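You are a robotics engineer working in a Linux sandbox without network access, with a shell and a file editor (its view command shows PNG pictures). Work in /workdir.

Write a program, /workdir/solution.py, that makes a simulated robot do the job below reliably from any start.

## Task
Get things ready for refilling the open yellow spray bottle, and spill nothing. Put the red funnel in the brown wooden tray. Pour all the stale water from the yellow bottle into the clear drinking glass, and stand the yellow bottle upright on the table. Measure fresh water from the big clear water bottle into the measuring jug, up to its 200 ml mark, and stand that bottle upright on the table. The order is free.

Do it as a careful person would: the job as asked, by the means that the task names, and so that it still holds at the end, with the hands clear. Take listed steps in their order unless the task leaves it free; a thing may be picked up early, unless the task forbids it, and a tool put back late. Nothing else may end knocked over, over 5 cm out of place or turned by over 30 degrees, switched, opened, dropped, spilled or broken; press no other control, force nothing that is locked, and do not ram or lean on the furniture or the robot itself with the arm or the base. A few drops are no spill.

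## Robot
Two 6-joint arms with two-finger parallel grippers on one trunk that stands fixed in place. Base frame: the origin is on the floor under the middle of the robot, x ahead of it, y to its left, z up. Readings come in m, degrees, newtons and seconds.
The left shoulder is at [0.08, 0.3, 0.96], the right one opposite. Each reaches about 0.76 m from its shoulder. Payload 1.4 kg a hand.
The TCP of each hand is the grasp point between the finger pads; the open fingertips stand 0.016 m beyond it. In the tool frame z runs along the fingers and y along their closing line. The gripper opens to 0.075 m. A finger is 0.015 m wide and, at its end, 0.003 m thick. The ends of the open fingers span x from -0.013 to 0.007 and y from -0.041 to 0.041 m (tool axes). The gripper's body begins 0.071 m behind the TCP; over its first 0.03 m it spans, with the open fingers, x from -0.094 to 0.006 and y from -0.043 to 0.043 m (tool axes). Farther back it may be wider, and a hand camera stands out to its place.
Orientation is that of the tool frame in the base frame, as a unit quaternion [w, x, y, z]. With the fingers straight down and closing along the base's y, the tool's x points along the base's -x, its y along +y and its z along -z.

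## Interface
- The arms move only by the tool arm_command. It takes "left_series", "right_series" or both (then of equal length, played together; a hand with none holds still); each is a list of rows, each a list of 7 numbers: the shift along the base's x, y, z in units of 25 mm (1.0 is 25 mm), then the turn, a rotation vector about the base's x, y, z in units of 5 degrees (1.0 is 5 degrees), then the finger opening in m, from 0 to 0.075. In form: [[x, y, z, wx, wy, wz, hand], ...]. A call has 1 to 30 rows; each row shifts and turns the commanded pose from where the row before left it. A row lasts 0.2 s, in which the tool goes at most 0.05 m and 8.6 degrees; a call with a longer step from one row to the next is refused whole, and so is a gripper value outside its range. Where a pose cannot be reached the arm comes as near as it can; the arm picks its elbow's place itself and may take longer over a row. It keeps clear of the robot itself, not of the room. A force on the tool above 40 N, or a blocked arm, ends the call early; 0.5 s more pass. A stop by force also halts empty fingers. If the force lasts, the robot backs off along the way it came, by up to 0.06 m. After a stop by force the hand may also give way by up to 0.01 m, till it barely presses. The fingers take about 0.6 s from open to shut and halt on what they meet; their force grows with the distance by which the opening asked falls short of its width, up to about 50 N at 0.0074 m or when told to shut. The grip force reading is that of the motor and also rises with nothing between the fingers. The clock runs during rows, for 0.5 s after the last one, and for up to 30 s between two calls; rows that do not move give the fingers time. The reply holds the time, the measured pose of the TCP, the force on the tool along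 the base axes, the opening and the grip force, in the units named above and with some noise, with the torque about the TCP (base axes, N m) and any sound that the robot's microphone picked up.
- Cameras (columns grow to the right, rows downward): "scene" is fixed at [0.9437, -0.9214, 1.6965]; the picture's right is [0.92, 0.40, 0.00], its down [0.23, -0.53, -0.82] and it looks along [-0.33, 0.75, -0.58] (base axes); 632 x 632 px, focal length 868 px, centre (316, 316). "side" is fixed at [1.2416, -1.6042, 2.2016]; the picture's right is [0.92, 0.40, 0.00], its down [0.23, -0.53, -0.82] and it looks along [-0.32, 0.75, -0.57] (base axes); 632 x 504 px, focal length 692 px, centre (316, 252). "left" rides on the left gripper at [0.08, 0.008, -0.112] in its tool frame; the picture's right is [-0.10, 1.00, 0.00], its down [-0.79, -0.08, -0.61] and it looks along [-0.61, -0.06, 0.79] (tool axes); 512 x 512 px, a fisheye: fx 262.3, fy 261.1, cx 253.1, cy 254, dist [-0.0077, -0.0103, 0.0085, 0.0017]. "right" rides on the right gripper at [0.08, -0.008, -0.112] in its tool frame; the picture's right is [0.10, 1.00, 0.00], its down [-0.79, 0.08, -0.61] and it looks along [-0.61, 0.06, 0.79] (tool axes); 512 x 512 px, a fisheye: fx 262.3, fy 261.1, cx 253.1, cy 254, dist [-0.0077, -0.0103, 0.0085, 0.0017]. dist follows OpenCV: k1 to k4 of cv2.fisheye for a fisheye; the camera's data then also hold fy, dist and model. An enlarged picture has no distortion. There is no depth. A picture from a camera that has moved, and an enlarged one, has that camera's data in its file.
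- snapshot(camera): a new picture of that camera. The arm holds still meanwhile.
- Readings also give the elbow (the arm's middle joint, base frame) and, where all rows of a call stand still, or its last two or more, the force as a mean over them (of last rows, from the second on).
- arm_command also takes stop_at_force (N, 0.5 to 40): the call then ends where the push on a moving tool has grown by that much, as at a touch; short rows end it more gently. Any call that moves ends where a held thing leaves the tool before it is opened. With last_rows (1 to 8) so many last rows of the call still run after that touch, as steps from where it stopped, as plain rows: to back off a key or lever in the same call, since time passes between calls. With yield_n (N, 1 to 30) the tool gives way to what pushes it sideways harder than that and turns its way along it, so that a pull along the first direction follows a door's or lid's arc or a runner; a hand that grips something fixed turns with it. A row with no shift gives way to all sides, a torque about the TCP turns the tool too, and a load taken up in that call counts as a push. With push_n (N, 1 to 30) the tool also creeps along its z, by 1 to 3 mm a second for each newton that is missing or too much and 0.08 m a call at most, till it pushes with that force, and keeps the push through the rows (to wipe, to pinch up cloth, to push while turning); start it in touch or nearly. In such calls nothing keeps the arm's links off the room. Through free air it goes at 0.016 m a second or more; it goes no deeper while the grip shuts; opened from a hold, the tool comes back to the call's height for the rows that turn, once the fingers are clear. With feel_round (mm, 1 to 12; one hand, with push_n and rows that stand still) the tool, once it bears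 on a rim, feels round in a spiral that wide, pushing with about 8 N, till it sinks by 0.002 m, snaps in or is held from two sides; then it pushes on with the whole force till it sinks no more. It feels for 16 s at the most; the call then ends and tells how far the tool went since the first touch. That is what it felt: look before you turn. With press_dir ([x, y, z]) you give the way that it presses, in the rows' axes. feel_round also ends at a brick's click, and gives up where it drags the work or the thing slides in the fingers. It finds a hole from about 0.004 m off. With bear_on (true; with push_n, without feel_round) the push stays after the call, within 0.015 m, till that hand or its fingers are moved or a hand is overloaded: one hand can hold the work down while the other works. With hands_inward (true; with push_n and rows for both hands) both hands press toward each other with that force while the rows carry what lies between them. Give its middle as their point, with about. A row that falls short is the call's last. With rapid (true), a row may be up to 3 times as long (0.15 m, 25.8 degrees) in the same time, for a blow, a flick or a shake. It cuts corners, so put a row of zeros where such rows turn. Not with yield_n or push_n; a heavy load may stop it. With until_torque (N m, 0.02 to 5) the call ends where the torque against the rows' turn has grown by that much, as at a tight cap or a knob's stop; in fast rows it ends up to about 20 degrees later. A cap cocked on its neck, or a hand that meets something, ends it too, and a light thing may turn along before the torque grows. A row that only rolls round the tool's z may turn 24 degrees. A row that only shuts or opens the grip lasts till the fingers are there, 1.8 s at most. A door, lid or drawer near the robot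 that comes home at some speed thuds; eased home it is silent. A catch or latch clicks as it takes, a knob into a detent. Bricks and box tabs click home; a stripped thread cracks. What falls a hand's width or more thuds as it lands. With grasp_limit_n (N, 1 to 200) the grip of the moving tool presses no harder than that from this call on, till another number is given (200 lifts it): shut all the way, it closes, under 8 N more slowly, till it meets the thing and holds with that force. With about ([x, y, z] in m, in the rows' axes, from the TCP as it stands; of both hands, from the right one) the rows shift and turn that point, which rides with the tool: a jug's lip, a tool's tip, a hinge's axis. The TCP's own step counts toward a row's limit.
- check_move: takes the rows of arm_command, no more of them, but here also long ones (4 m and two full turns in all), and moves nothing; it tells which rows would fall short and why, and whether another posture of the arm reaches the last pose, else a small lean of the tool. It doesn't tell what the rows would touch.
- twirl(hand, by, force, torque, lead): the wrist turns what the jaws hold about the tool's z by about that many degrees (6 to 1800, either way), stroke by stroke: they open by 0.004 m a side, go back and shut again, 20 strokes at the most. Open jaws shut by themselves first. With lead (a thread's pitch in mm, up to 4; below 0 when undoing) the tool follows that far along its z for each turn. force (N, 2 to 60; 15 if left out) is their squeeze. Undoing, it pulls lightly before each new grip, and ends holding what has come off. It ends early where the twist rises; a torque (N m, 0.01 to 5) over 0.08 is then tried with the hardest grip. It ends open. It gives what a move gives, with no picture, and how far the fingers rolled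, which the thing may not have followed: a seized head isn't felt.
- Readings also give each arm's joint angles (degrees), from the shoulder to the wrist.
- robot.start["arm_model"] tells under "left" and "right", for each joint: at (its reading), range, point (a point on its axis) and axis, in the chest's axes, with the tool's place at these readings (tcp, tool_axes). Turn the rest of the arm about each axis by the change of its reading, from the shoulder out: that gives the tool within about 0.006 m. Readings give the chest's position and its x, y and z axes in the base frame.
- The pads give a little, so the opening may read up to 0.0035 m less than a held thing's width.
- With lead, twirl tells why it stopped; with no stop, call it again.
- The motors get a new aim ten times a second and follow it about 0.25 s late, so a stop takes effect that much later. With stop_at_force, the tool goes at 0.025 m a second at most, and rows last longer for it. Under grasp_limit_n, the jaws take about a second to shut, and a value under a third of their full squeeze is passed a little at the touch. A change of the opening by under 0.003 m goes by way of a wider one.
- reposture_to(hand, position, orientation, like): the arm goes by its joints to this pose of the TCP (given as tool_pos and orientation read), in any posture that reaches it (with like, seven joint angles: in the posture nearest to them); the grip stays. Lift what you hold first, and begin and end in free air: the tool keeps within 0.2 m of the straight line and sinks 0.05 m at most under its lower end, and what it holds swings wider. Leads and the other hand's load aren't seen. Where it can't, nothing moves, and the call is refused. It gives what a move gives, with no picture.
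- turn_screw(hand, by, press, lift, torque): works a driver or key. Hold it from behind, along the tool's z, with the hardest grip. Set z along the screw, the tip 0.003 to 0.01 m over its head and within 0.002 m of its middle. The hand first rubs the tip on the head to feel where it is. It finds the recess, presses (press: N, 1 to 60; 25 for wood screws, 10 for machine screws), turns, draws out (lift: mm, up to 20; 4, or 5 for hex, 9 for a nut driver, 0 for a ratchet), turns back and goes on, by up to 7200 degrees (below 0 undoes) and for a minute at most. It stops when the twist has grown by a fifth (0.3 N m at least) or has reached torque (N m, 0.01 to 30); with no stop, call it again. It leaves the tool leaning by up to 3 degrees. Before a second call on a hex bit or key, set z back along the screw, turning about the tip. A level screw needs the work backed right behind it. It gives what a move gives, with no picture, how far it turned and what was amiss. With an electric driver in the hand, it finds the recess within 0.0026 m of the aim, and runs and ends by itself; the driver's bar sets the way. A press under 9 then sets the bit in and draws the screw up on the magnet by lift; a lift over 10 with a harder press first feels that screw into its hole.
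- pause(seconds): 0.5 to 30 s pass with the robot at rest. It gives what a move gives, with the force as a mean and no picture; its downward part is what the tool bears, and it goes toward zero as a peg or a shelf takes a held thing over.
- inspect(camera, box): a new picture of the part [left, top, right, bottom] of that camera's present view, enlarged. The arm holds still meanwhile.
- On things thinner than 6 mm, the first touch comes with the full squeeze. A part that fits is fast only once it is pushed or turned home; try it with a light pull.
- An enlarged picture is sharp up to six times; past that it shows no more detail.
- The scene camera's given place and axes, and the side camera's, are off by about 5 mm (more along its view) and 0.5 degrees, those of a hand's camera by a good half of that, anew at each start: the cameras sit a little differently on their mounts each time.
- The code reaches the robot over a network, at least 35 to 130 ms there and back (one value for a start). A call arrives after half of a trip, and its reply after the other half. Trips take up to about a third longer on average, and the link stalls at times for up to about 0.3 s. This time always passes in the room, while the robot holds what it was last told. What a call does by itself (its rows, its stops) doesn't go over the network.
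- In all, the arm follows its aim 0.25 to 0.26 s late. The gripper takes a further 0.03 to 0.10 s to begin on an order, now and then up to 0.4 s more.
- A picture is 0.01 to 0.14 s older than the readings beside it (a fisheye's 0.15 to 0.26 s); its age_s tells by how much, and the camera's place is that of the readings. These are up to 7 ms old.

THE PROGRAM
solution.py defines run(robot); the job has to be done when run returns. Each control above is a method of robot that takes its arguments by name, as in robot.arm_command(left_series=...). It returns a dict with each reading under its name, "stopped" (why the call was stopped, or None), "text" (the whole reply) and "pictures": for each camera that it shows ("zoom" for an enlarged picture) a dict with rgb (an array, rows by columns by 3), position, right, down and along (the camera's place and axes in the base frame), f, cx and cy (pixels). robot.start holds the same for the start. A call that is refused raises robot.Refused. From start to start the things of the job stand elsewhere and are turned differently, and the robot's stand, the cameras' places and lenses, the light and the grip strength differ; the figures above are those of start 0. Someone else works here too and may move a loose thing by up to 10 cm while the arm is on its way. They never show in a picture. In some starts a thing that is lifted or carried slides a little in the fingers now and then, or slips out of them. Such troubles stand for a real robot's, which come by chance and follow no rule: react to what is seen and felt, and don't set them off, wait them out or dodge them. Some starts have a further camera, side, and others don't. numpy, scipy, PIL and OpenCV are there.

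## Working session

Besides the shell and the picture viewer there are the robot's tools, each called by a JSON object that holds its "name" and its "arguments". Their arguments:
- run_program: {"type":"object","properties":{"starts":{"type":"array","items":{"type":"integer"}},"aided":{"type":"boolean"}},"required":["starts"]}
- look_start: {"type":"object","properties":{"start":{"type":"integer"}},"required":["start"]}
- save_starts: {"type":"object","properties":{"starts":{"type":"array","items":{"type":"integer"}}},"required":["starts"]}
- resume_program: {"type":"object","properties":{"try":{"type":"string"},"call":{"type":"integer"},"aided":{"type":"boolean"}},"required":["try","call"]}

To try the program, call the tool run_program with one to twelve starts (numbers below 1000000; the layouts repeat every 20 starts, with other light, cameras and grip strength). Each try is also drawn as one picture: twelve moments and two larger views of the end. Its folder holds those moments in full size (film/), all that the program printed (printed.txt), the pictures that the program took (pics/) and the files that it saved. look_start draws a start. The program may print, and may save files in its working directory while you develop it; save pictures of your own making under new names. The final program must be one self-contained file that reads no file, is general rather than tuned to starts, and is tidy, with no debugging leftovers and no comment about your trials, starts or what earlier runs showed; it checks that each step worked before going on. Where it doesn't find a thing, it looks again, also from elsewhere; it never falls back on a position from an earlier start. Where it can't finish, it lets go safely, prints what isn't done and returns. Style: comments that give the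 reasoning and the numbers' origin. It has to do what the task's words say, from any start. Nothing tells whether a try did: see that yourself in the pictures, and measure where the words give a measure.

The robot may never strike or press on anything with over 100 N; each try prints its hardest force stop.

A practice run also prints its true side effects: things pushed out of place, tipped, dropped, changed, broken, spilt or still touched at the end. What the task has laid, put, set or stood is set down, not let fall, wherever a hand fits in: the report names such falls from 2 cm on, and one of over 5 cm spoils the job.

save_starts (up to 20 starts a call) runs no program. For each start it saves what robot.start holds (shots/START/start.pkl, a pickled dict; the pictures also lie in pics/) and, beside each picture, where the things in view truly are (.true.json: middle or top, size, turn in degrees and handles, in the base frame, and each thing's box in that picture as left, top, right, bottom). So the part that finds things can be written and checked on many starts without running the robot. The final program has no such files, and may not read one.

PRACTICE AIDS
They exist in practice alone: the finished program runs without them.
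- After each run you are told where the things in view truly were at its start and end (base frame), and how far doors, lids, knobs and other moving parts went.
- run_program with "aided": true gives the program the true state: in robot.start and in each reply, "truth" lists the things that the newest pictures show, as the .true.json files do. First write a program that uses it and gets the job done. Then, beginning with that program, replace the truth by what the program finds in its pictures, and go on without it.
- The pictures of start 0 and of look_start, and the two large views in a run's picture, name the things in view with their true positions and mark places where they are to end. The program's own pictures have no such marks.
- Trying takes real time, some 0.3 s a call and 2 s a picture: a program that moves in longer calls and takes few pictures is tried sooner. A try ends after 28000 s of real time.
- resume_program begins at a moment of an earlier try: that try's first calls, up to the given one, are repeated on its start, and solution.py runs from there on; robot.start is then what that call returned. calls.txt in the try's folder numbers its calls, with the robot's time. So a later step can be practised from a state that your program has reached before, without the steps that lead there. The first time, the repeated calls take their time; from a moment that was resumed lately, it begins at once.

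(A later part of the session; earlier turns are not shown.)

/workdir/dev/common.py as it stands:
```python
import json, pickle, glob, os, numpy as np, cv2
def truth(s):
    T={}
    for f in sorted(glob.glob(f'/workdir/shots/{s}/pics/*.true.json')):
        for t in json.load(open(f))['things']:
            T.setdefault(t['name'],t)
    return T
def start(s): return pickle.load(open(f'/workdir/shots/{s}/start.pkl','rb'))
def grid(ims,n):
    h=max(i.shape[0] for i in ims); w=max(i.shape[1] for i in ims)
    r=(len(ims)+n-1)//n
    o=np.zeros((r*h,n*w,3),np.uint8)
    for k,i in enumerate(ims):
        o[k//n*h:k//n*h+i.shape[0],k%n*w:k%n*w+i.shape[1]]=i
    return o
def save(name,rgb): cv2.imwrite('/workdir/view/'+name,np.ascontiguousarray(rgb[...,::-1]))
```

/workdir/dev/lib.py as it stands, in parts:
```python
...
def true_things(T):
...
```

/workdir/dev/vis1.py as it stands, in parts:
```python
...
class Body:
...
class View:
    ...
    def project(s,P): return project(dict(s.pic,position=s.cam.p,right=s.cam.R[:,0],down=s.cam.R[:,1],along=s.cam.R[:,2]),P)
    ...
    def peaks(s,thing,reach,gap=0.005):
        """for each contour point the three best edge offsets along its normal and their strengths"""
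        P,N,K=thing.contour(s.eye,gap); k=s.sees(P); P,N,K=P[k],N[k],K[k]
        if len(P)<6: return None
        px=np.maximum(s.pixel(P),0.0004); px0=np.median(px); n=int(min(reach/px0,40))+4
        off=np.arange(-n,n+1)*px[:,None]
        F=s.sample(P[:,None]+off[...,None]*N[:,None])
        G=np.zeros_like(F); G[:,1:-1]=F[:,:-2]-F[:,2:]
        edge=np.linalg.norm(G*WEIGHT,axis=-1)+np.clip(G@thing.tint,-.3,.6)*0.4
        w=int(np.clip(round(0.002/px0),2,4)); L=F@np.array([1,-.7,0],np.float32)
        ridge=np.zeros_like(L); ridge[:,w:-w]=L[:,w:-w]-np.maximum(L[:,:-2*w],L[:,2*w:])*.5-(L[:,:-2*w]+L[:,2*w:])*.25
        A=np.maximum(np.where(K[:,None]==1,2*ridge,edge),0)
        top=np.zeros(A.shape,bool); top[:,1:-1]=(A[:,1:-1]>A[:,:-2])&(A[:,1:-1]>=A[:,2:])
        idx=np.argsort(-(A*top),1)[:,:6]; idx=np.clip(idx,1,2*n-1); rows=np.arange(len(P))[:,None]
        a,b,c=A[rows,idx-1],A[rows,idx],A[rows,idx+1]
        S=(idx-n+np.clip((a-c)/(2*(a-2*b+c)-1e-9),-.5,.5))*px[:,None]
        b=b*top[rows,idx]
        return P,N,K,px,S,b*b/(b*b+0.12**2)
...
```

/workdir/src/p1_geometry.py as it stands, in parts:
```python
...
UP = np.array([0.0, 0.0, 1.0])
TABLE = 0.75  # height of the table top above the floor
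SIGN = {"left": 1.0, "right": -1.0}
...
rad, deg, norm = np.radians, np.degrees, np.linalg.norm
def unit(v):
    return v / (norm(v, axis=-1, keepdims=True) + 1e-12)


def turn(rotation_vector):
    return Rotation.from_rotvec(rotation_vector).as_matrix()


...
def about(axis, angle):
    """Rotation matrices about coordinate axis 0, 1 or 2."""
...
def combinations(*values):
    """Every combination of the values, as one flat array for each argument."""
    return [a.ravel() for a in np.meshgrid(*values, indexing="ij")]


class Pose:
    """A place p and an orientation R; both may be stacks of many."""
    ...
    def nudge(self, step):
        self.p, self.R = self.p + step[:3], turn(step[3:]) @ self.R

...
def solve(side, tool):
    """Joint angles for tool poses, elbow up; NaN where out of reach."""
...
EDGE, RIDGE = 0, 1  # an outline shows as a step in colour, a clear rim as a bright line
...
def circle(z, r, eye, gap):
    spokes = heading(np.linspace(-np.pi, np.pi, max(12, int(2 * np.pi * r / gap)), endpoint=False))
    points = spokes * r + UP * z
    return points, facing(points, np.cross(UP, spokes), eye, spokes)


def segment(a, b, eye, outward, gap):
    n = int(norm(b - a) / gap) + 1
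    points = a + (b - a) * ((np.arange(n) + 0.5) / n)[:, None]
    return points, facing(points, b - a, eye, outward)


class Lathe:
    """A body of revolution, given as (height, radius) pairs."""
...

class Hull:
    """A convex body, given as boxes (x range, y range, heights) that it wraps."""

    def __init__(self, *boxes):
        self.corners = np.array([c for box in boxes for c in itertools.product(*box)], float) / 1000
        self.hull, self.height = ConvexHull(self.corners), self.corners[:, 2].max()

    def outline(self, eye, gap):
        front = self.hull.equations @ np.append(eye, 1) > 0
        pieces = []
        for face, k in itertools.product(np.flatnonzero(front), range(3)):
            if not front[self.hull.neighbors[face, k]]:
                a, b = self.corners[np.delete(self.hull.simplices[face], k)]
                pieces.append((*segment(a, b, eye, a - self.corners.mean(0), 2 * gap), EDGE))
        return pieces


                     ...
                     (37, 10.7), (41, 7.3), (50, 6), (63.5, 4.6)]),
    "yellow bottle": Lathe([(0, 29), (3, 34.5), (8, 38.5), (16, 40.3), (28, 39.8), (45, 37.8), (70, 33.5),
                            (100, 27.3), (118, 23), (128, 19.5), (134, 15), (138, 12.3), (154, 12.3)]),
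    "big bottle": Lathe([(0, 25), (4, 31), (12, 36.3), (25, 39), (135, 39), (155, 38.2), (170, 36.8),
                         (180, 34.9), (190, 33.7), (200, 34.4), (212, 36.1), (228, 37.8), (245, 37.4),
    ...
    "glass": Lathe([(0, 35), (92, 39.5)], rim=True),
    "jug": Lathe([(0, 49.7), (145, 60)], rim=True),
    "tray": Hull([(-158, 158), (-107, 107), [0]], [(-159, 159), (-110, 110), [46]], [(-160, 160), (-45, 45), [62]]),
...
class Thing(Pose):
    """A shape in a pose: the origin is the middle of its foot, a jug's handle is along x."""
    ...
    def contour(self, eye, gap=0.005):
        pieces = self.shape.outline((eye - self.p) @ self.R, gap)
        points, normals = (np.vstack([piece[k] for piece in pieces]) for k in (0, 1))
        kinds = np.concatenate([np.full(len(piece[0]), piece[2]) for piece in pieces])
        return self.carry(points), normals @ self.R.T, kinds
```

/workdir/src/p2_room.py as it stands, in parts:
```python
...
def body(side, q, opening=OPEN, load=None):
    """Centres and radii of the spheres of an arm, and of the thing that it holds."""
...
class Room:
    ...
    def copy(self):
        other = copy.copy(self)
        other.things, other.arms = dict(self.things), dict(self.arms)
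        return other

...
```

View /workdir/view/a.png

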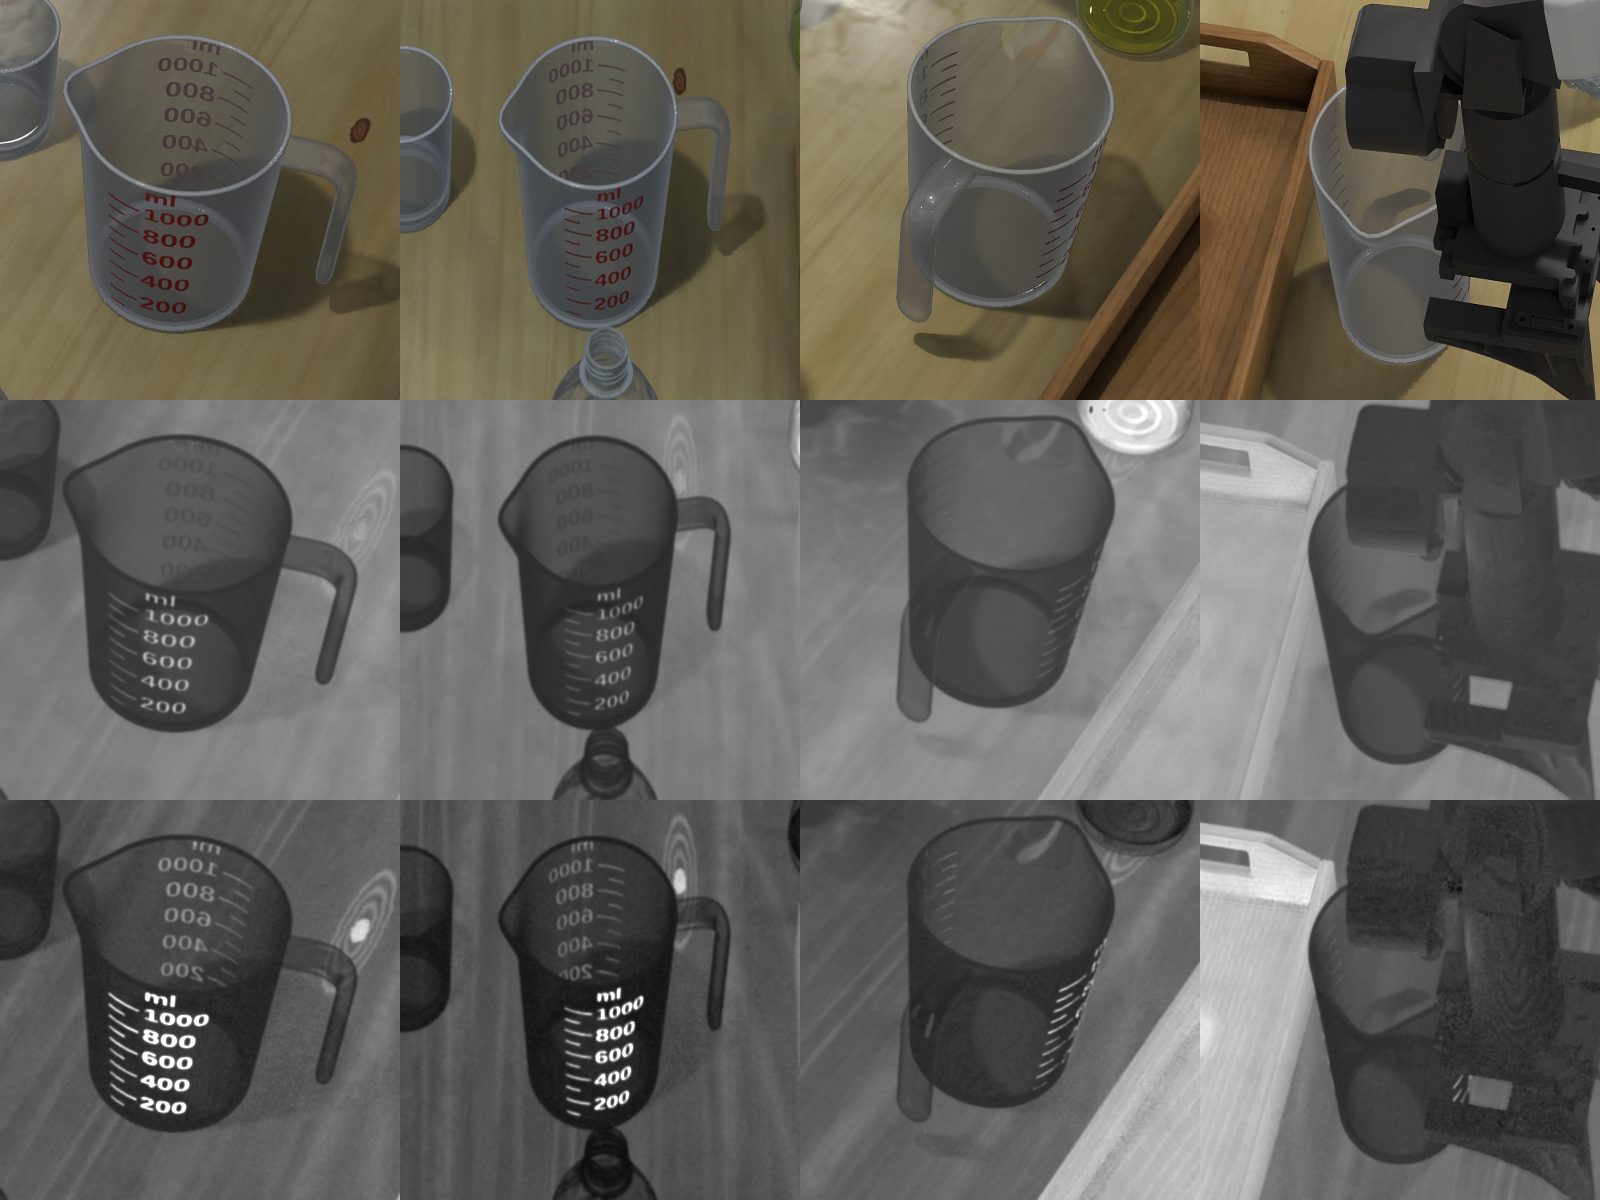

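```bash
cd /workdir/dev; cat > j1.py <<'E'
from common import *; from vis1 import *
G=pickle.load(open('groups.pkl','rb')); T=true_things(truth(19)); j=T['jug']
V=[[View(pic,Body(p,R)) for pic,p,R in g] for g in G]
def samp(v,P):
    u=v.project(j.p+P@j.R.T).astype(np.float32); return cv2.remap(v.pic['rgb'],u[...,0],u[...,1],cv2.INTER_CUBIC)
v=V[0][5]; fit([(v,j)],{v.cam:[.01]*3+[.0]*3},.003)
x=np.arange(-.09,.11,.00025); y=np.arange(.07,-.07,-.00025); X,Y=np.meshgrid(x,y)
a=samp(v,np.dstack([X,Y,0*X+.144]))
for ps in np.arange(-60,61,5):
    r=58.8+15*np.exp(-abs(ps/17)**1.5); cv2.circle(a,(int((-r*np.cos(np.radians(ps))+90)*4),int((70-r*np.sin(np.radians(ps)))*4)),1,(255,0,255),-1)
z=np.arange(.15,.01,-.00025); X,Z=np.meshgrid(x,z)
w=V[1][5]; fit([(w,j)],{w.cam:[.01]*3+[.0]*3},.003)
b=samp(v,np.dstack([X,0*X,Z]))
for xx in range(60,110,10):
    for zz in range(20,150,10): cv2.circle(b,((xx+90)*4,(150-zz)*4),1,(255,0,255),-1)
ims=[a,b]
for v,sg in ((V[0][5],-1),(V[14][1],-1),):
    if v is not V[0][5]:
        print([ (i,G[i][1][0]['f']) for i in range(4,len(G))])
        v=V[10][1]; fit([(v,j)],{v.cam:[.01]*3+[.02]*3},.003)
    ps=np.radians(np.arange(-150,-30,.15)); z=np.arange(.145,0,-.00025); PS,Z=np.meshgrid(ps,z); r=.0497+.0103*Z/.145
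    c=samp(v,np.dstack([r*np.cos(PS),r*np.sin(PS),Z]))
    for d in range(-150,-30,10):
        for zz in range(0,145,10): cv2.circle(c,(int((d+150)/.15),(145-zz)*4),1,(0,255,0),-1)
    ims.append(c)
save('a.png',grid(ims,2))
E
python j1.py
```

```text
[(4, 119.4), (5, 119.4), (6, 119.4), (7, 119.4), (8, 794.0), (9, 669.2), (10, 202.3), (11, 322.0), (12, 354.2), (13, 335.9), (14, 569.6), (15, 527.6), (16, 298.0), (17, 298.5)]
```

View /workdir/view/a.png

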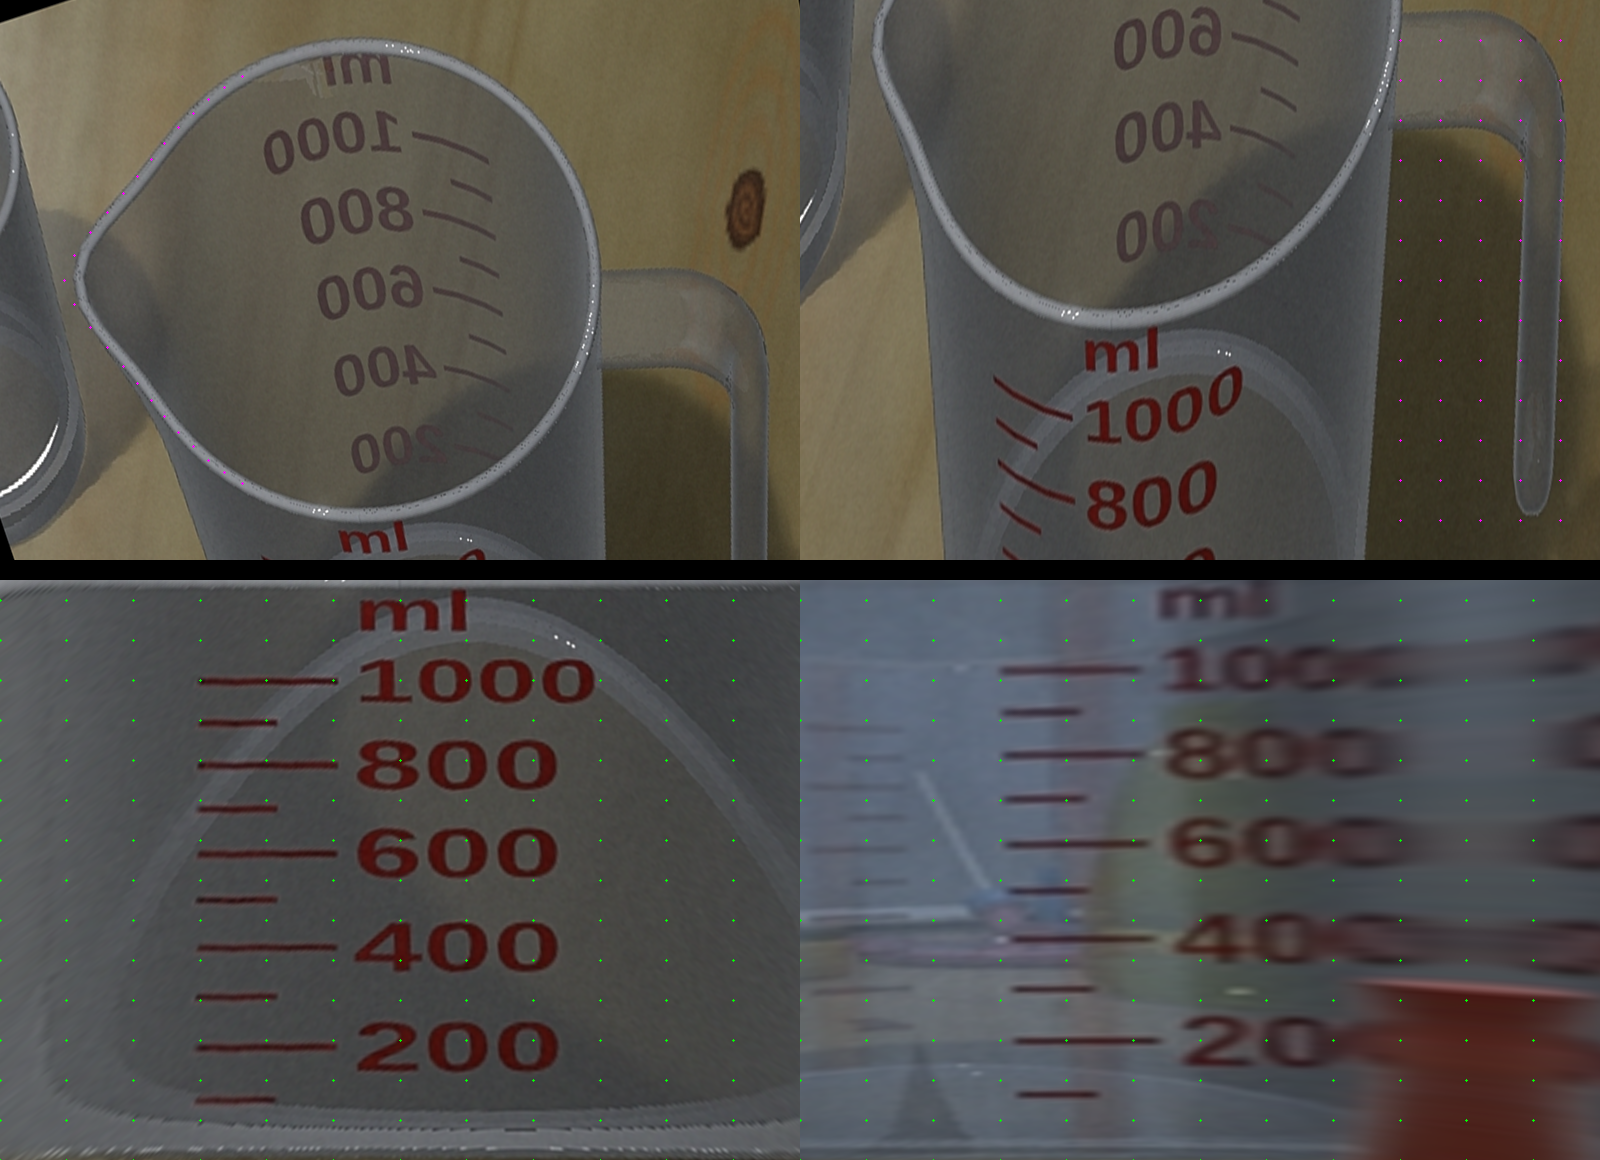

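```bash
cd /workdir/src; python - <<'E'
s=open('p1_geometry.py').read()
s=s.replace('''class Hull:
''','''class Jug(Lathe):
    """The rim bulges by 12 mm to a spout; the handle is a flat rod, 11 by 18 mm, across from it."""

    def outline(self, eye, gap):
        (points, normals, _), (rim, across, _) = super().outline(eye, gap)
        from_spout = np.abs(np.arctan2(rim[:, 1], -rim[:, 0]))
        rim = rim + unit(rim * [1, 1, 0]) * 0.012 * np.exp(-(from_spout[:, None] / rad(20)) ** 1.6)
        round_part = (points[:, 2] < 0.11) | (points[:, 0] > -0.045)
        pieces = [(points[round_part], normals[round_part], EDGE), (rim, across, RIDGE)]
        side = unit(np.cross(UP, eye - (0.094, 0, 0)))
        for out in (side, -side):
            edge = out * norm(side * (0.0055, 0.009, 0))
            pieces.append((*segment(edge + (0.093, 0, 0.035), edge + (0.095, 0, 0.115), eye, out, gap), EDGE))
        return pieces


class Hull:
''')
s=s.replace('"jug": Lathe([','"jug": Jug([')
open('p1_geometry.py','w').write(s)
E
cat > p4_vision.py <<'E'


# ---------------------------------------------------------------------------
# Seeing: the known outlines are laid over the pictures and drawn onto their edges.
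# ---------------------------------------------------------------------------

# Pictures are used as log brightness, yellowness and redness. The last two ignore shadows,
# and on the pine table a clear thing shows as a patch of little yellowness.
CHANNEL_WEIGHT = np.float32([1, 2, 1.5])
TINTS = {"funnel": (0, 0, 2.5), "yellow bottle": (0, 2.5, -2.5), "glass": (0, -5, 0), "jug": (0, -5, 0),
         "big bottle": (0, -5, 0), "tray": (0, 0, 5), "beam": (-2, 0, 0), "fingers": (-2, 0, 0)}


def camera_pose(picture):
    u, _, vt = np.linalg.svd(np.array([picture["right"], picture["down"], picture["along"]]).T)
    return Pose(picture["position"], u @ vt)


class View:
    """A picture, the pose of its camera, and the spheres of the arms that may hide things in it."""

    def __init__(self, picture, camera, screens):
        self.lens, self.camera, self.screens = picture, camera, screens
        self.fisheye = picture.get("model") == "fisheye"
        log = np.log(cv2.GaussianBlur(picture["rgb"].astype(np.float32), (0, 0), 0.8) + 12)
        red, green, blue = log[..., 0], log[..., 1], log[..., 2]
        self.channels = np.dstack([log.mean(2), (red + green) / 2 - blue, red - green])
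        self.maps = {}

    def project(self, points):
        d, lens = (points - self.camera.p) @ self.camera.R, self.lens
        if self.fisheye:
            r = np.hypot(d[..., :1], d[..., 1:2]) + 1e-12
            angle = np.arctan2(r, d[..., 2:])
            scale = angle * np.polyval([*lens["dist"][::-1], 1], angle**2) / r
        else:
            scale = 1 / np.maximum(d[..., 2:], 1e-3)
        return d[..., :2] * scale * (lens["f"], lens.get("fy", lens["f"])) + (lens["cx"], lens["cy"])

    def sample(self, points):
        u = self.project(points).astype(np.float32)
        return cv2.remap(self.channels, u[..., 0], u[..., 1], cv2.INTER_LINEAR, borderMode=cv2.BORDER_REPLICATE)

    def frames(self, points):
        """Which points lie in the picture (a fisheye's round picture ends 62 degrees off its axis)."""
        u, size = self.project(points), self.channels.shape[1::-1]
        return ((u > 3) & (u < np.subtract(size, 4))).all(-1) & (unit(points - self.camera.p) @ self.camera.R[:, 2] > 0.47)

    def sees(self, points):
        centres, radii = self.screens[0] - self.camera.p, self.screens[1]
        sight = points - self.camera.p
        along = unit(sight) @ centres.T
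        nearest = np.clip(along, 0, norm(sight, axis=-1, keepdims=True))
        return self.frames(points) & ((centres**2).sum(-1) - 2 * nearest * along + nearest**2 > radii**2).all(-1)

    def pixel(self, points):
        """The size of a pixel at these points."""
        sight = points - self.camera.p
        slant = 1 if self.fisheye else np.abs(unit(sight) @ self.camera.R[:, 2]) ** 1.5
        return norm(sight, axis=-1) / self.lens["f"] * slant

    def edges(self, thing, reach):
        """For each visible point of the outline, the offsets and strengths of the edges near it."""
        points, normals, kinds = thing.contour(self.camera.p)
        seen = self.sees(points)
        if seen.sum() < 6:
            return None
        points, normals, kinds = points[seen], normals[seen], kinds[seen]
        pixel = np.maximum(self.pixel(points), 0.0004)
        n = int(min(reach / np.median(pixel), 40)) + 4
        offsets = np.arange(-n, n + 1) * pixel[:, None]
        strip = self.sample(points[:, None] + offsets[..., None] * normals[:, None])
        step, ridge = np.zeros_like(strip), np.zeros(strip.shape[:2])
        step[:, 1:-1] = strip[:, :-2] - strip[:, 2:]
        edge = norm(step * CHANNEL_WEIGHT, axis=-1) + 0.4 * np.clip(step @ TINTS[thing.name], -0.3, 0.6)
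        w, white = int(np.clip(round(0.002 / np.median(pixel)), 2, 4)), strip @ (1, -0.7, 0)
        before, after = white[:, :-2 * w], white[:, 2 * w:]
        ridge[:, w:-w] = 2 * white[:, w:-w] - np.maximum(before, after) - (before + after) / 2
        answer = np.maximum(np.where(kinds[:, None] == RIDGE, ridge, edge), 0)
        peak = np.zeros(answer.shape, bool)
        peak[:, 1:-1] = (answer[:, 1:-1] > answer[:, :-2]) & (answer[:, 1:-1] >= answer[:, 2:])
        rows, best = np.arange(len(points))[:, None], np.clip(np.argsort(-answer * peak, 1)[:, :6], 1, 2 * n - 1)
        a, b, c = (answer[rows, best + k] for k in (-1, 0, 1))
        offset = (best - n + np.clip((a - c) / (2 * (a - 2 * b + c) - 1e-9), -0.5, 0.5)) * pixel[:, None]
        strength = peak[rows, best] * b**2 / (b**2 + 0.12**2)
        return SimpleNamespace(points=points, normals=normals, pixel=pixel, offset=offset, strength=strength,
                               share=seen.mean())

    def agreement(self, thing, tolerance=0.001):
        """The share of the visible outline that lies on edges, and the share that is visible."""
        e = self.edges(thing, 3 * tolerance)
        if e is None:
            return 0.0, 0.0
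        near = np.exp(-0.5 * (e.offset / np.hypot(e.pixel, tolerance)[:, None]) ** 2)
        return (e.strength * near).max(1).mean(), e.share

    def blurred(self, blur):
        """Maps of the edges in eight directions, and the channels, spread by so many pixels."""
        if blur not in self.maps:
            smooth = cv2.GaussianBlur(self.channels, (0, 0), blur * 0.3) * CHANNEL_WEIGHT * max(1, blur / 2) / 4
            gx, gy = cv2.Sobel(smooth, -1, 1, 0), cv2.Sobel(smooth, -1, 0, 1)
            xx, yy, xy = (gx * gx).sum(2), (gy * gy).sum(2), (gx * gy).sum(2)
            disc = cv2.getStructuringElement(cv2.MORPH_ELLIPSE, (2 * round(blur * 0.7) + 1,) * 2)
            maps = []
            for a in np.arange(8) * np.pi / 4:
                e = np.maximum((xx - yy) * float(np.cos(a)) + 2 * xy * float(np.sin(a)) - 0.3 * (xx + yy), 0)
                maps.append(cv2.GaussianBlur(cv2.dilate(e / (e + 0.1**2), disc), (0, 0), blur / 2))
            self.maps[blur] = np.array(maps), cv2.GaussianBlur(self.channels, (0, 0), blur / 2)
        return self.maps[blur]

    def evidence(self, name, points, normals, kinds, tolerance):
        """A coarse rating of many outlines at once (first axis), point by point."""
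        pixel = np.median(self.pixel(points[len(points) // 2]))
        edges, channels = self.blurred(int(np.clip(round(tolerance / pixel), 1, 12)))
        u = self.project(points)
        out = self.project(points + normals * (0.003 + tolerance)) - u
        along = self.project(points + np.cross(normals, points - self.camera.p) * 0.001) - u
        direction = np.round(np.arctan2(along[..., 1], along[..., 0]) * 8 / np.pi + 4).astype(int) % 8

        def cell(v):
            v = np.clip(v + 0.5, 0, np.subtract(channels.shape[1::-1], 1)).astype(int)
            return v[..., 1], v[..., 0]

        tint, edge = channels @ np.float32(TINTS[name]), edges[(direction, *cell(u))]
        contrast = np.clip(tint[cell(u - out)] - tint[cell(u + out)], -0.5, 1)
        return np.where(kinds == RIDGE, edge, (edge + contrast) / 2)


def fit(pairs, slack, reach):
    """Move the poses in slack so that the outlines of (view, thing) pairs come onto edges.

    slack gives each pose's six uncertainties (0 holds it fast); reach is how far off the
    outlines may be. Every point is drawn to all edges near it, ever more choosily.
    """
    poses = list(slack)
    sigma = np.concatenate([slack[pose] for pose in poses])
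    free, moved = sigma > 0, np.zeros(len(sigma))
    for reach in np.maximum(reach / np.array([1, 2, 4]), 0.002):
        rows, found = [], []
        for view, thing in pairs:
            e = view.edges(thing, 1.5 * reach)
            if e is not None:
                signs = [(pose is thing) - (pose is view.camera) for pose in poses]
                rows.append(np.hstack([sign * np.c_[e.normals, np.cross(e.points - pose.p, e.normals)]
                                       for sign, pose in zip(signs, poses)])[:, free])
                found.append(e)
        if not rows:
            return
        J, step = np.vstack(rows), np.zeros(len(sigma))
        pixel, offset, strength = (np.concatenate([getattr(e, k) for e in found]) for k in ("pixel", "offset", "strength"))
        for spread in np.geomspace(0.6 * reach, max(0.12 * reach, 0.0004), 7):
            tolerance = np.hypot(spread, 0.8 * pixel)
            pull = strength * np.exp(-0.5 * ((offset - (J @ step[free])[:, None]) / tolerance[:, None]) ** 2)
            total = pull.sum(1) + 1e-9
            weight = total / (total + 0.2) / (2 * tolerance) ** 2
            step[free] = np.linalg.solve(J.T @ (J * weight[:, None]) + np.diag(sigma[free] ** -2),
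                                         J.T @ (weight * (pull * offset).sum(1) / total) - moved[free] / sigma[free] ** 2)
        moved += step
        for pose, part in zip(poses, step.reshape(-1, 6)):
            pose.nudge(part)


def aim(view, things, span, rolls=(0,)):
    """Search the camera's pointing error, up to span radians, and turn the camera by it."""
    eye, steps = view.camera.p, np.linspace(-span, span, 25)
    errors = np.stack(combinations(steps, steps, rolls), -1)
    turns, score, weight = turn(errors @ view.camera.R.T), 0, 0
    for thing in things:
        points, normals, kinds = thing.contour(eye, 0.01)
        k = view.sees(points)
        if k.sum() > 5:
            shifted = eye + (points[k] - eye) @ turns
            e = view.evidence(thing.name, shifted, normals[k] @ turns, kinds[k], 0.06 * span * norm(points[k].mean(0) - eye))
            score = score + np.where(view.frames(shifted), e, 0.15).sum(1) / k.sum() ** 0.5
            weight += k.sum() ** 0.5
    if weight:
        view.camera.R = turns[np.argmax(score / weight - 0.03 * ((errors / span) ** 2).sum(1))] @ view.camera.R


def agreement(views, thing, tolerance=0.001):
    """The views' agreement with a pose, weighed by how much each sees; and the most that one sees."""
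    rating, share = np.array([view.agreement(thing, tolerance) for view in views]).T
    return (rating @ share + 0.03) / (share.sum() + 0.1), share.max()


def candidates(views, name, centre, half, count):
    """The likeliest poses of a thing that stands on the table within a rectangle."""
    step, yaws = (0.016, rad(np.arange(0, 180, 7.5))) if name == "tray" else (0.008, [0.0])
    axes = [np.arange(c - h, c + h, step) for c, h in zip(centre, half)]
    places = np.dstack([*np.meshgrid(*axes, indexing="ij"), np.full([len(a) for a in axes], TABLE)])
    score = np.zeros((len(yaws),) + places.shape[:2], np.float32)
    tiles = itertools.product(*(np.array_split(np.arange(len(a)), int(len(a) / 16) + 1) for a in axes))
    for (i, j), view in itertools.product(list(tiles), views):  # within a tile the outline hardly changes
        tile = places[np.ix_(i, j)].reshape(-1, 1, 3)
        for k, yaw in enumerate(yaws):
            thing = Thing(name, tile.mean((0, 1)), about(2, yaw))
            points, normals, kinds = thing.contour(view.camera.p, 0.016 if name == "tray" else 0.01)
            points = points + tile - thing.p
            seen = view.frames(points)
            if seen.any():
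                e = view.evidence(name, points, normals, kinds, 0.6 * step)
                score[k][np.ix_(i, j)] += np.where(seen, e, 0.12).mean(1).reshape(len(i), len(j))
    best, found = score.max(0), []
    for _ in range(count):
        i, j = np.unravel_index(best.argmax(), best.shape)
        found.append(Thing(name, places[i, j], about(2, yaws[score[:, i, j].argmax()])))
        found[-1].score = best[i, j] / len(views)
        best[norm(places - places[i, j], axis=-1) < 3 * step] = -1
    return found
E
cd ../dev; cat >> lib.py <<'E'
def read_joints(r,side):
    a=np.radians(r[side+'_joint angles']); s=-SIGN[side]
    return np.array([s*a[0],a[1],a[3],a[4],s*(a[5]-np.pi/2),s*a[6]])
def screens_for(r,own=None):
    C=[];R=[]
    for h in SIGN:
        c,rr=body(h,read_joints(r,h),r[h+'_gripper_width'])
        if h==own: k=np.r_[12:24,28:len(rr)]; c,rr=c[k],rr[k]
        C.append(c);R.append(rr)
    return np.vstack(C),np.concatenate(R)
def overlay(v,things,im=None,pr=None,r=1):
    im=v.lens['rgb'].copy() if im is None else im; pr=pr or v.project
    for t in things:
        P,N,K=t.contour(v.camera.p); k=v.sees(P)
        for u,kk in zip(pr(P[k]),K[k]):
            if np.abs(u).max()<5000: cv2.circle(im,tuple(u.round().astype(int)),r,(255,0,255) if kk else (0,255,0),-1)
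    return im
def crop(v,P,half,size=500):
    eye=v.camera.p; a=unit(P-eye); r=unit(np.cross(a,UP)); d=np.cross(a,r); f=size/2/half*np.linalg.norm(P-eye)
    g=(np.arange(size)-size/2)/f; X=eye+a+g[None,:,None]*r+g[:,None,None]*d; u=v.project(X).astype(np.float32)
    def pr(Q): D=(Q-eye)@np.array([r,d,a]).T; return D[...,:2]/D[...,2:]*f+size/2
    return cv2.remap(v.lens['rgb'],u[...,0],u[...,1],cv2.INTER_CUBIC),pr
E
cat > td1.py <<'E'
from lib import *
import time,sys
for s in map(int,sys.argv[1:]):
    S=start(s); T=true_things(truth(s)); beam=Thing('beam',[0,0,0]); V=[]
    for c in ('scene','side'):
        v=View(S['pictures'][c],camera_pose(S['pictures'][c]),screens_for(S)); 
        aim(v,[beam],.02); fit([(v,beam)],{v.camera:[.004]*3+[.005]*3},.005); V.append(v)
        out=[]; t0=time.time()
        for n in T:
            C=candidates([v],n,(.55,.05),(.4,.55),4) if n!='tray' else candidates([v],n,(.7,.1),(.2,.4),3)
            e=[norm((c.p-T[n].p)[:2]) for c in C]; i=int(np.argmin(e))
            for x in C: fit([(v,x)],{x:[.01,.01,0,0,0,.1*(n=='tray')]},.006)
            A=[v.agreement(x)[0] for x in C]; ok=e[i]<.03
            o=[k for k in range(len(C)) if k!=i or not ok]
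            out.append('%s %s%.2f/%.2f %.2f/%.2f v%.1f e%2.0f'%(n[:3],'' if ok and i==0 else '!' if ok else 'X',C[i].score,max(C[k].score for k in o),A[i],max(A[k] for k in o),v.agreement(T[n])[1],norm((C[i].p-T[n].p)[:2])*1000))
        print(s,c[:2],'beam %.2f %.2f'%v.agreement(beam),'%.0fs'%(time.time()-t0),' | '.join(out),flush=True)
E
export OMP_NUM_THREADS=1 OPENBLAS_NUM_THREADS=1; python td1.py 0 1 2 3 4 5 6 7 8 9 > /tmp/a.txt & python td1.py 10 11 12 13 14 15 16 17 18 19 > /tmp/b.txt; wait; cat /tmp/a.txt /tmp/b.txt
```

```text
0 sc beam 0.70 0.41 2s fun 0.99/0.52 0.95/0.30 v1.0 e 3 | yel 0.95/0.71 0.58/0.42 v1.0 e 4 | gla 0.91/0.89 0.92/0.47 v0.9 e 2 | jug 0.73/0.53 0.62/0.27 v1.0 e 2 | big 0.87/0.74 0.81/0.53 v1.0 e 3 | tra 0.81/0.53 0.76/0.38 v1.0 e 6
0 si beam 0.87 0.71 2s fun 0.95/0.61 0.88/0.88 v1.0 e 1 | yel 0.95/0.76 0.64/0.66 v1.0 e 4 | gla !0.72/0.83 0.87/0.55 v0.8 e 2 | jug 0.70/0.50 0.69/0.69 v1.0 e 2 | big 0.80/0.69 0.86/0.86 v1.0 e 2 | tra 0.80/0.54 0.67/0.46 v1.0 e 4
1 sc beam 0.89 0.53 2s fun 0.85/0.54 0.85/0.47 v1.0 e 0 | yel 0.93/0.70 0.63/0.52 v1.0 e 2 | gla !0.67/0.90 0.65/0.48 v1.0 e 1 | jug 0.80/0.54 0.71/0.32 v1.0 e 2 | big 0.84/0.61 0.79/0.57 v1.0 e 2 | tra 0.70/0.50 0.84/0.62 v0.8 e 2
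1 si beam 0.79 0.84 2s fun 0.79/0.50 0.92/0.57 v0.9 e 1 | yel 0.86/0.63 0.45/0.54 v1.0 e 3 | gla 0.87/0.65 0.88/0.52 v0.8 e 2 | jug 0.58/0.50 0.71/0.33 v0.6 e 1 | big !0.52/0.53 0.69/0.53 v0.7 e15 | tra 0.83/0.57 0.70/0.42 v1.0 e 1
2 sc beam 0.88 0.47 2s fun 0.96/0.53 0.86/0.31 v0.9 e 2 | yel 0.94/0.74 0.60/0.45 v1.0 e 3 | gla 0.88/0.87 0.82/0.45 v1.0 e 0 | jug 0.75/0.53 0.64/0.25 v1.0 e 1 | big 0.86/0.70 0.79/0.56 v1.0 e 3 | tra 0.89/0.62 0.85/0.59 v1.0 e 3
2 si beam 0.73 0.84 2s fun 0.87/0.44 0.92/0.42 v0.9 e 1 | yel !0.45/0.54 0.66/0.78 v0.4 e12 | gla 0.79/0.65 0.89/0.51 v0.8 e 2 | jug 0.47/0.42 0.69/0.45 v0.6 e 0 | big 0.64/0.54 0.77/0.77 v1.0 e 2 | tra 0.76/0.49 0.37/0.41 v0.8 e12
3 sc beam 0.91 0.48 2s fun 0.74/0.53 0.95/0.60 v0.6 e 3 | yel 0.91/0.77 0.70/0.52 v1.0 e 4 | gla 0.87/0.73 0.82/0.44 v1.0 e 1 | jug 0.74/0.50 0.66/0.30 v0.9 e 2 | big !0.45/0.46 0.36/0.44 v0.0 e23 | tra 0.90/0.60 0.87/0.58 v1.0 e 4
3 si beam 0.85 0.88 2s fun 0.80/0.41 0.87/0.56 v0.6 e 1 | yel 0.79/0.60 0.65/0.53 v1.0 e 3 | gla !0.63/0.64 0.89/0.51 v0.6 e 1 | jug X0.42/0.56 0.37/0.42 v0.3 e242 | big X0.49/0.50 0.48/0.51 v0.7 e220 | tra 0.86/0.63 0.69/0.55 v0.9 e 2
4 sc beam 0.85 0.43 2s fun 0.90/0.49 0.91/0.40 v0.7 e 0 | yel 0.91/0.73 0.70/0.51 v1.0 e 3 | gla 0.86/0.80 0.83/0.50 v1.0 e 2 | jug 0.76/0.53 0.69/0.69 v1.0 e 2 | big 0.73/0.57 0.85/0.45 v0.8 e 1 | tra 0.89/0.63 0.78/0.51 v1.0 e 2
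4 si beam 0.88 0.67 2s fun 0.99/0.49 0.88/0.60 v1.0 e 1 | yel 0.75/0.55 0.49/0.61 v1.0 e 0 | gla 0.90/0.84 0.88/0.49 v0.9 e 0 | jug 0.78/0.47 0.71/0.59 v1.0 e 1 | big 0.96/0.62 0.94/0.49 v1.0 e 1 | tra 0.89/0.51 0.86/0.50 v1.0 e 2
5 sc beam 0.92 0.60 2s fun 0.99/0.45 0.94/0.32 v1.0 e 1 | yel 0.90/0.76 0.63/0.52 v1.0 e 3 | gla 0.88/0.80 0.86/0.46 v1.0 e 1 | jug 0.82/0.54 0.67/0.34 v1.0 e 2 | big 0.94/0.75 0.86/0.59 v1.0 e 1 | tra 0.84/0.58 0.75/0.43 v1.0 e12
5 si beam 0.85 0.34 2s fun 0.99/0.53 0.90/0.41 v1.0 e 1 | yel 0.86/0.60 0.41/0.42 v1.0 e 0 | gla 0.86/0.63 0.91/0.34 v1.0 e 2 | jug 0.83/0.56 0.73/0.67 v1.0 e 3 | big !0.55/0.55 0.88/0.44 v0.3 e 3 | tra 0.86/0.53 0.74/0.39 v0.9 e 3
6 sc beam 0.89 0.49 2s fun 0.59/0.38 0.00/0.36 v0.0 e 6 | yel 0.89/0.69 0.65/0.66 v1.0 e 4 | gla 0.94/0.71 0.92/0.33 v1.0 e 1 | jug 0.84/0.58 0.73/0.29 v1.0 e 2 | big 0.56/0.50 0.78/0.45 v0.3 e 2 | tra 0.90/0.62 0.83/0.58 v1.0 e 5
6 si beam 0.82 0.71 2s fun 0.70/0.40 0.83/0.48 v0.7 e 1 | yel 0.70/0.58 0.70/0.69 v0.8 e 8 | gla 0.90/0.74 0.89/0.71 v1.0 e 2 | jug 0.71/0.49 0.70/0.71 v1.0 e 2 | big 0.48/0.46 0.88/0.51 v0.4 e 1 | tra 0.87/0.61 0.83/0.56 v1.0 e 3
7 sc beam 0.95 0.53 2s fun 0.99/0.50 0.94/0.38 v0.9 e 2 | yel 0.96/0.73 0.68/0.53 v1.0 e 3 | gla 0.75/0.65 0.77/0.78 v1.0 e 1 | jug 0.85/0.56 0.68/0.30 v1.0 e 0 | big 0.70/0.49 0.88/0.51 v0.4 e 3 | tra 0.73/0.59 0.89/0.74 v0.8 e 3
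7 si beam 0.86 0.89 2s fun 0.88/0.47 0.93/0.43 v0.7 e 3 | yel 0.78/0.57 0.47/0.41 v0.9 e 5 | gla 0.89/0.69 0.89/0.52 v1.0 e 0 | jug X0.48/0.55 0.23/0.45 v0.5 e219 | big X0.55/0.55 0.59/0.59 v0.8 e235 | tra 0.88/0.57 0.68/0.48 v1.0 e15
8 sc beam 0.87 0.61 2s fun 0.99/0.49 0.95/0.30 v1.0 e 3 | yel 0.95/0.73 0.58/0.46 v1.0 e 3 | gla !0.80/0.83 0.70/0.40 v1.0 e 1 | jug 0.82/0.51 0.75/0.33 v1.0 e 4 | big 0.95/0.72 0.91/0.39 v1.0 e 4 | tra 0.59/0.41 0.89/0.54 v0.6 e 4
8 si beam 0.86 0.64 2s fun 0.75/0.42 0.94/0.61 v0.6 e 2 | yel 0.79/0.62 0.55/0.49 v1.0 e 3 | gla 0.91/0.71 0.91/0.47 v1.0 e 1 | jug 0.78/0.55 0.75/0.45 v1.0 e 2 | big 0.74/0.54 0.86/0.40 v0.8 e 1 | tra 0.84/0.62 0.84/0.54 v1.0 e 2
9 sc beam 0.73 0.52 2s fun 0.99/0.43 0.95/0.27 v1.0 e 4 | yel 0.94/0.71 0.62/0.48 v1.0 e 3 | gla !0.83/0.86 0.78/0.49 v1.0 e 2 | jug 0.76/0.53 0.69/0.69 v1.0 e 2 | big 0.87/0.62 0.83/0.42 v1.0 e 3 | tra 0.90/0.54 0.87/0.34 v1.0 e 4
9 si beam 0.83 0.56 2s fun 0.99/0.43 0.92/0.47 v1.0 e 0 | yel 0.87/0.67 0.53/0.44 v1.0 e 4 | gla 0.95/0.80 0.92/0.43 v1.0 e 1 | jug 0.74/0.50 0.71/0.28 v1.0 e 2 | big 0.96/0.76 0.92/0.65 v1.0 e 1 | tra 0.79/0.49 0.72/0.39 v1.0 e 2
10 sc beam 0.90 0.55 2s fun 0.42/0.33 0.95/0.52 v0.3 e 1 | yel 0.64/0.58 0.47/0.49 v1.0 e 6 | gla 0.81/0.79 0.79/0.45 v1.0 e 1 | jug 0.83/0.51 0.74/0.29 v1.0 e 2 | big 0.83/0.64 0.83/0.81 v0.9 e 1 | tra 0.85/0.57 0.85/0.57 v1.0 e 2
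10 si beam 0.87 0.90 2s fun X0.31/0.31 0.43/0.44 v0.0 e88 | yel 0.58/0.54 0.52/0.51 v1.0 e20 | gla 0.77/0.71 0.81/0.50 v1.0 e 2 | jug 0.76/0.47 0.72/0.72 v1.0 e 2 | big 0.74/0.60 0.81/0.55 v0.8 e 0 | tra 0.83/0.57 0.86/0.58 v1.0 e 1
11 sc beam 0.92 0.59 2s fun 0.97/0.51 0.84/0.29 v1.0 e 1 | yel 0.85/0.51 0.75/0.35 v1.0 e 2 | gla !0.74/0.79 0.86/0.53 v0.9 e 1 | jug 0.78/0.47 0.68/0.68 v1.0 e 2 | big 0.56/0.51 0.74/0.52 v1.0 e 1 | tra 0.81/0.51 0.52/0.57 v1.0 e10
11 si beam 0.86 0.67 2s fun 0.99/0.42 0.98/0.51 v1.0 e 2 | yel 0.87/0.61 0.53/0.48 v1.0 e 2 | gla 0.94/0.83 0.92/0.46 v1.0 e 1 | jug 0.77/0.49 0.72/0.39 v1.0 e 2 | big 0.84/0.59 0.92/0.52 v0.5 e 1 | tra 0.89/0.56 0.81/0.44 v1.0 e 3
12 sc beam 0.88 0.73 2s fun 0.99/0.44 0.95/0.76 v1.0 e 0 | yel 0.77/0.61 0.49/0.50 v1.0 e 2 | gla 0.87/0.78 0.83/0.55 v1.0 e 0 | jug 0.78/0.48 0.74/0.30 v1.0 e 1 | big 0.87/0.54 0.87/0.47 v1.0 e 0 | tra 0.89/0.57 0.86/0.46 v1.0 e 1
12 si beam 0.90 0.90 2s fun 0.98/0.51 0.71/0.59 v1.0 e 0 | yel !0.39/0.43 0.39/0.52 v1.0 e15 | gla !0.73/0.84 0.80/0.45 v1.0 e 1 | jug 0.59/0.52 0.62/0.38 v1.0 e 2 | big 0.75/0.64 0.87/0.77 v1.0 e 1 | tra 0.86/0.57 0.85/0.54 v1.0 e 2
13 sc beam 0.96 0.37 2s fun 0.99/0.47 0.80/0.72 v1.0 e 3 | yel 0.94/0.75 0.87/0.87 v0.9 e 4 | gla 0.68/0.67 0.89/0.51 v0.7 e 2 | jug 0.68/0.46 0.59/0.59 v1.0 e 2 | big !0.46/0.49 0.74/0.27 v0.6 e 3 | tra 0.88/0.57 0.83/0.60 v1.0 e 5
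13 si beam 0.86 0.57 2s fun 0.44/0.37 0.84/0.36 v0.6 e 1 | yel 0.89/0.71 0.63/0.51 v1.0 e 4 | gla !0.72/0.84 0.84/0.53 v0.8 e 0 | jug 0.79/0.54 0.74/0.74 v1.0 e 3 | big 0.85/0.70 0.86/0.86 v1.0 e 1 | tra 0.86/0.58 0.73/0.55 v1.0 e12
14 sc beam 0.86 0.71 2s fun 0.93/0.71 0.75/0.75 v1.0 e 2 | yel !0.46/0.47 0.61/0.34 v0.4 e 4 | gla !0.58/0.66 0.70/0.43 v0.9 e 0 | jug 0.50/0.43 0.62/0.28 v0.5 e 2 | big X0.51/0.51 0.49/0.52 v0.8 e286 | tra 0.87/0.64 0.85/0.55 v1.0 e 3
14 si beam 0.89 0.85 2s fun 0.97/0.44 0.74/0.44 v1.0 e 0 | yel 0.46/0.42 0.55/0.52 v0.6 e 8 | gla !0.81/0.82 0.74/0.49 v1.0 e 1 | jug 0.75/0.42 0.68/0.37 v1.0 e 2 | big 0.83/0.70 0.85/0.00 v1.0 e 2 | tra 0.88/0.50 0.87/0.64 v1.0 e 3
15 sc beam 0.92 0.73 2s fun 0.99/0.43 0.90/0.64 v1.0 e 1 | yel !0.41/0.64 0.28/0.46 v1.0 e21 | gla 0.89/0.79 0.87/0.43 v1.0 e 1 | jug 0.64/0.51 0.49/0.28 v1.0 e 1 | big 0.80/0.64 0.86/0.41 v1.0 e 0 | tra 0.86/0.57 0.89/0.58 v1.0 e 1
15 si beam 0.88 0.71 2s fun 0.99/0.42 0.98/0.77 v1.0 e 2 | yel 0.84/0.62 0.44/0.42 v1.0 e 2 | gla 0.96/0.82 0.92/0.40 v1.0 e 1 | jug 0.78/0.53 0.75/0.36 v1.0 e 1 | big 0.94/0.61 0.94/0.47 v0.9 e 2 | tra 0.90/0.50 0.83/0.44 v1.0 e 4
16 sc beam 0.91 0.54 2s fun 0.87/0.48 0.90/0.43 v1.0 e 1 | yel 0.89/0.74 0.80/0.48 v1.0 e 1 | gla 0.85/0.60 0.83/0.35 v1.0 e 1 | jug 0.82/0.59 0.68/0.35 v1.0 e 2 | big 0.58/0.50 0.73/0.53 v0.6 e 1 | tra 0.61/0.45 0.87/0.58 v0.6 e 2
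16 si beam 0.88 0.84 2s fun 0.99/0.44 0.73/0.47 v1.0 e 1 | yel X0.35/0.45 0.18/0.65 v0.2 e243 | gla 0.94/0.67 0.84/0.55 v1.0 e 0 | jug 0.65/0.47 0.58/0.31 v1.0 e 3 | big 0.83/0.69 0.91/0.58 v1.0 e 0 | tra 0.72/0.46 0.83/0.42 v0.8 e 2
17 sc beam 0.89 0.45 2s fun 0.98/0.53 0.97/0.30 v1.0 e 2 | yel X0.33/0.34 0.31/0.56 v0.3 e300 | gla 0.94/0.88 0.93/0.47 v1.0 e 3 | jug 0.80/0.47 0.69/0.32 v1.0 e 4 | big 0.98/0.79 0.82/0.82 v1.0 e 5 | tra 0.76/0.53 0.77/0.33 v1.0 e 2
17 si beam 0.81 0.79 2s fun 0.97/0.45 0.88/0.34 v1.0 e 2 | yel 0.78/0.64 0.55/0.57 v0.9 e 3 | gla 0.83/0.82 0.86/0.52 v1.0 e 1 | jug 0.65/0.47 0.65/0.50 v1.0 e 3 | big 0.82/0.64 0.81/0.81 v1.0 e 2 | tra 0.79/0.53 0.82/0.61 v1.0 e 4
18 sc beam 0.90 0.78 2s fun 1.00/0.50 0.64/0.55 v1.0 e 1 | yel !0.53/0.55 0.62/0.50 v1.0 e 1 | gla !0.80/0.88 0.77/0.46 v0.9 e 1 | jug 0.72/0.47 0.64/0.30 v1.0 e 1 | big 0.88/0.78 0.83/0.77 v1.0 e 1 | tra 0.86/0.51 0.83/0.57 v1.0 e 4
18 si beam 0.88 0.88 2s fun 0.99/0.44 0.93/0.43 v1.0 e 0 | yel X0.64/0.64 0.36/0.47 v1.0 e666 | gla 0.92/0.92 0.87/0.39 v1.0 e 1 | jug 0.76/0.48 0.64/0.31 v1.0 e 2 | big 0.94/0.63 0.91/0.57 v1.0 e 0 | tra 0.88/0.58 0.81/0.49 v1.0 e 1
19 sc beam 0.91 0.55 3s fun 0.61/0.51 0.64/0.51 v1.0 e 2 | yel 0.91/0.74 0.55/0.48 v1.0 e 4 | gla !0.75/0.75 0.73/0.50 v1.0 e 1 | jug 0.92/0.54 0.84/0.84 v1.0 e 1 | big 0.85/0.65 0.90/0.44 v0.8 e 2 | tra 0.76/0.54 0.87/0.60 v0.9 e 3
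19 si beam 0.83 0.89 2s fun X0.30/0.31 0.00/0.43 v0.0 e220 | yel 0.91/0.74 0.55/0.51 v1.0 e 4 | gla 0.89/0.72 0.87/0.33 v1.0 e 1 | jug 0.86/0.50 0.81/0.81 v1.0 e 0 | big X0.41/0.46 0.43/0.58 v0.3 e389 | tra 0.84/0.57 0.84/0.49 v1.0 e 2
```

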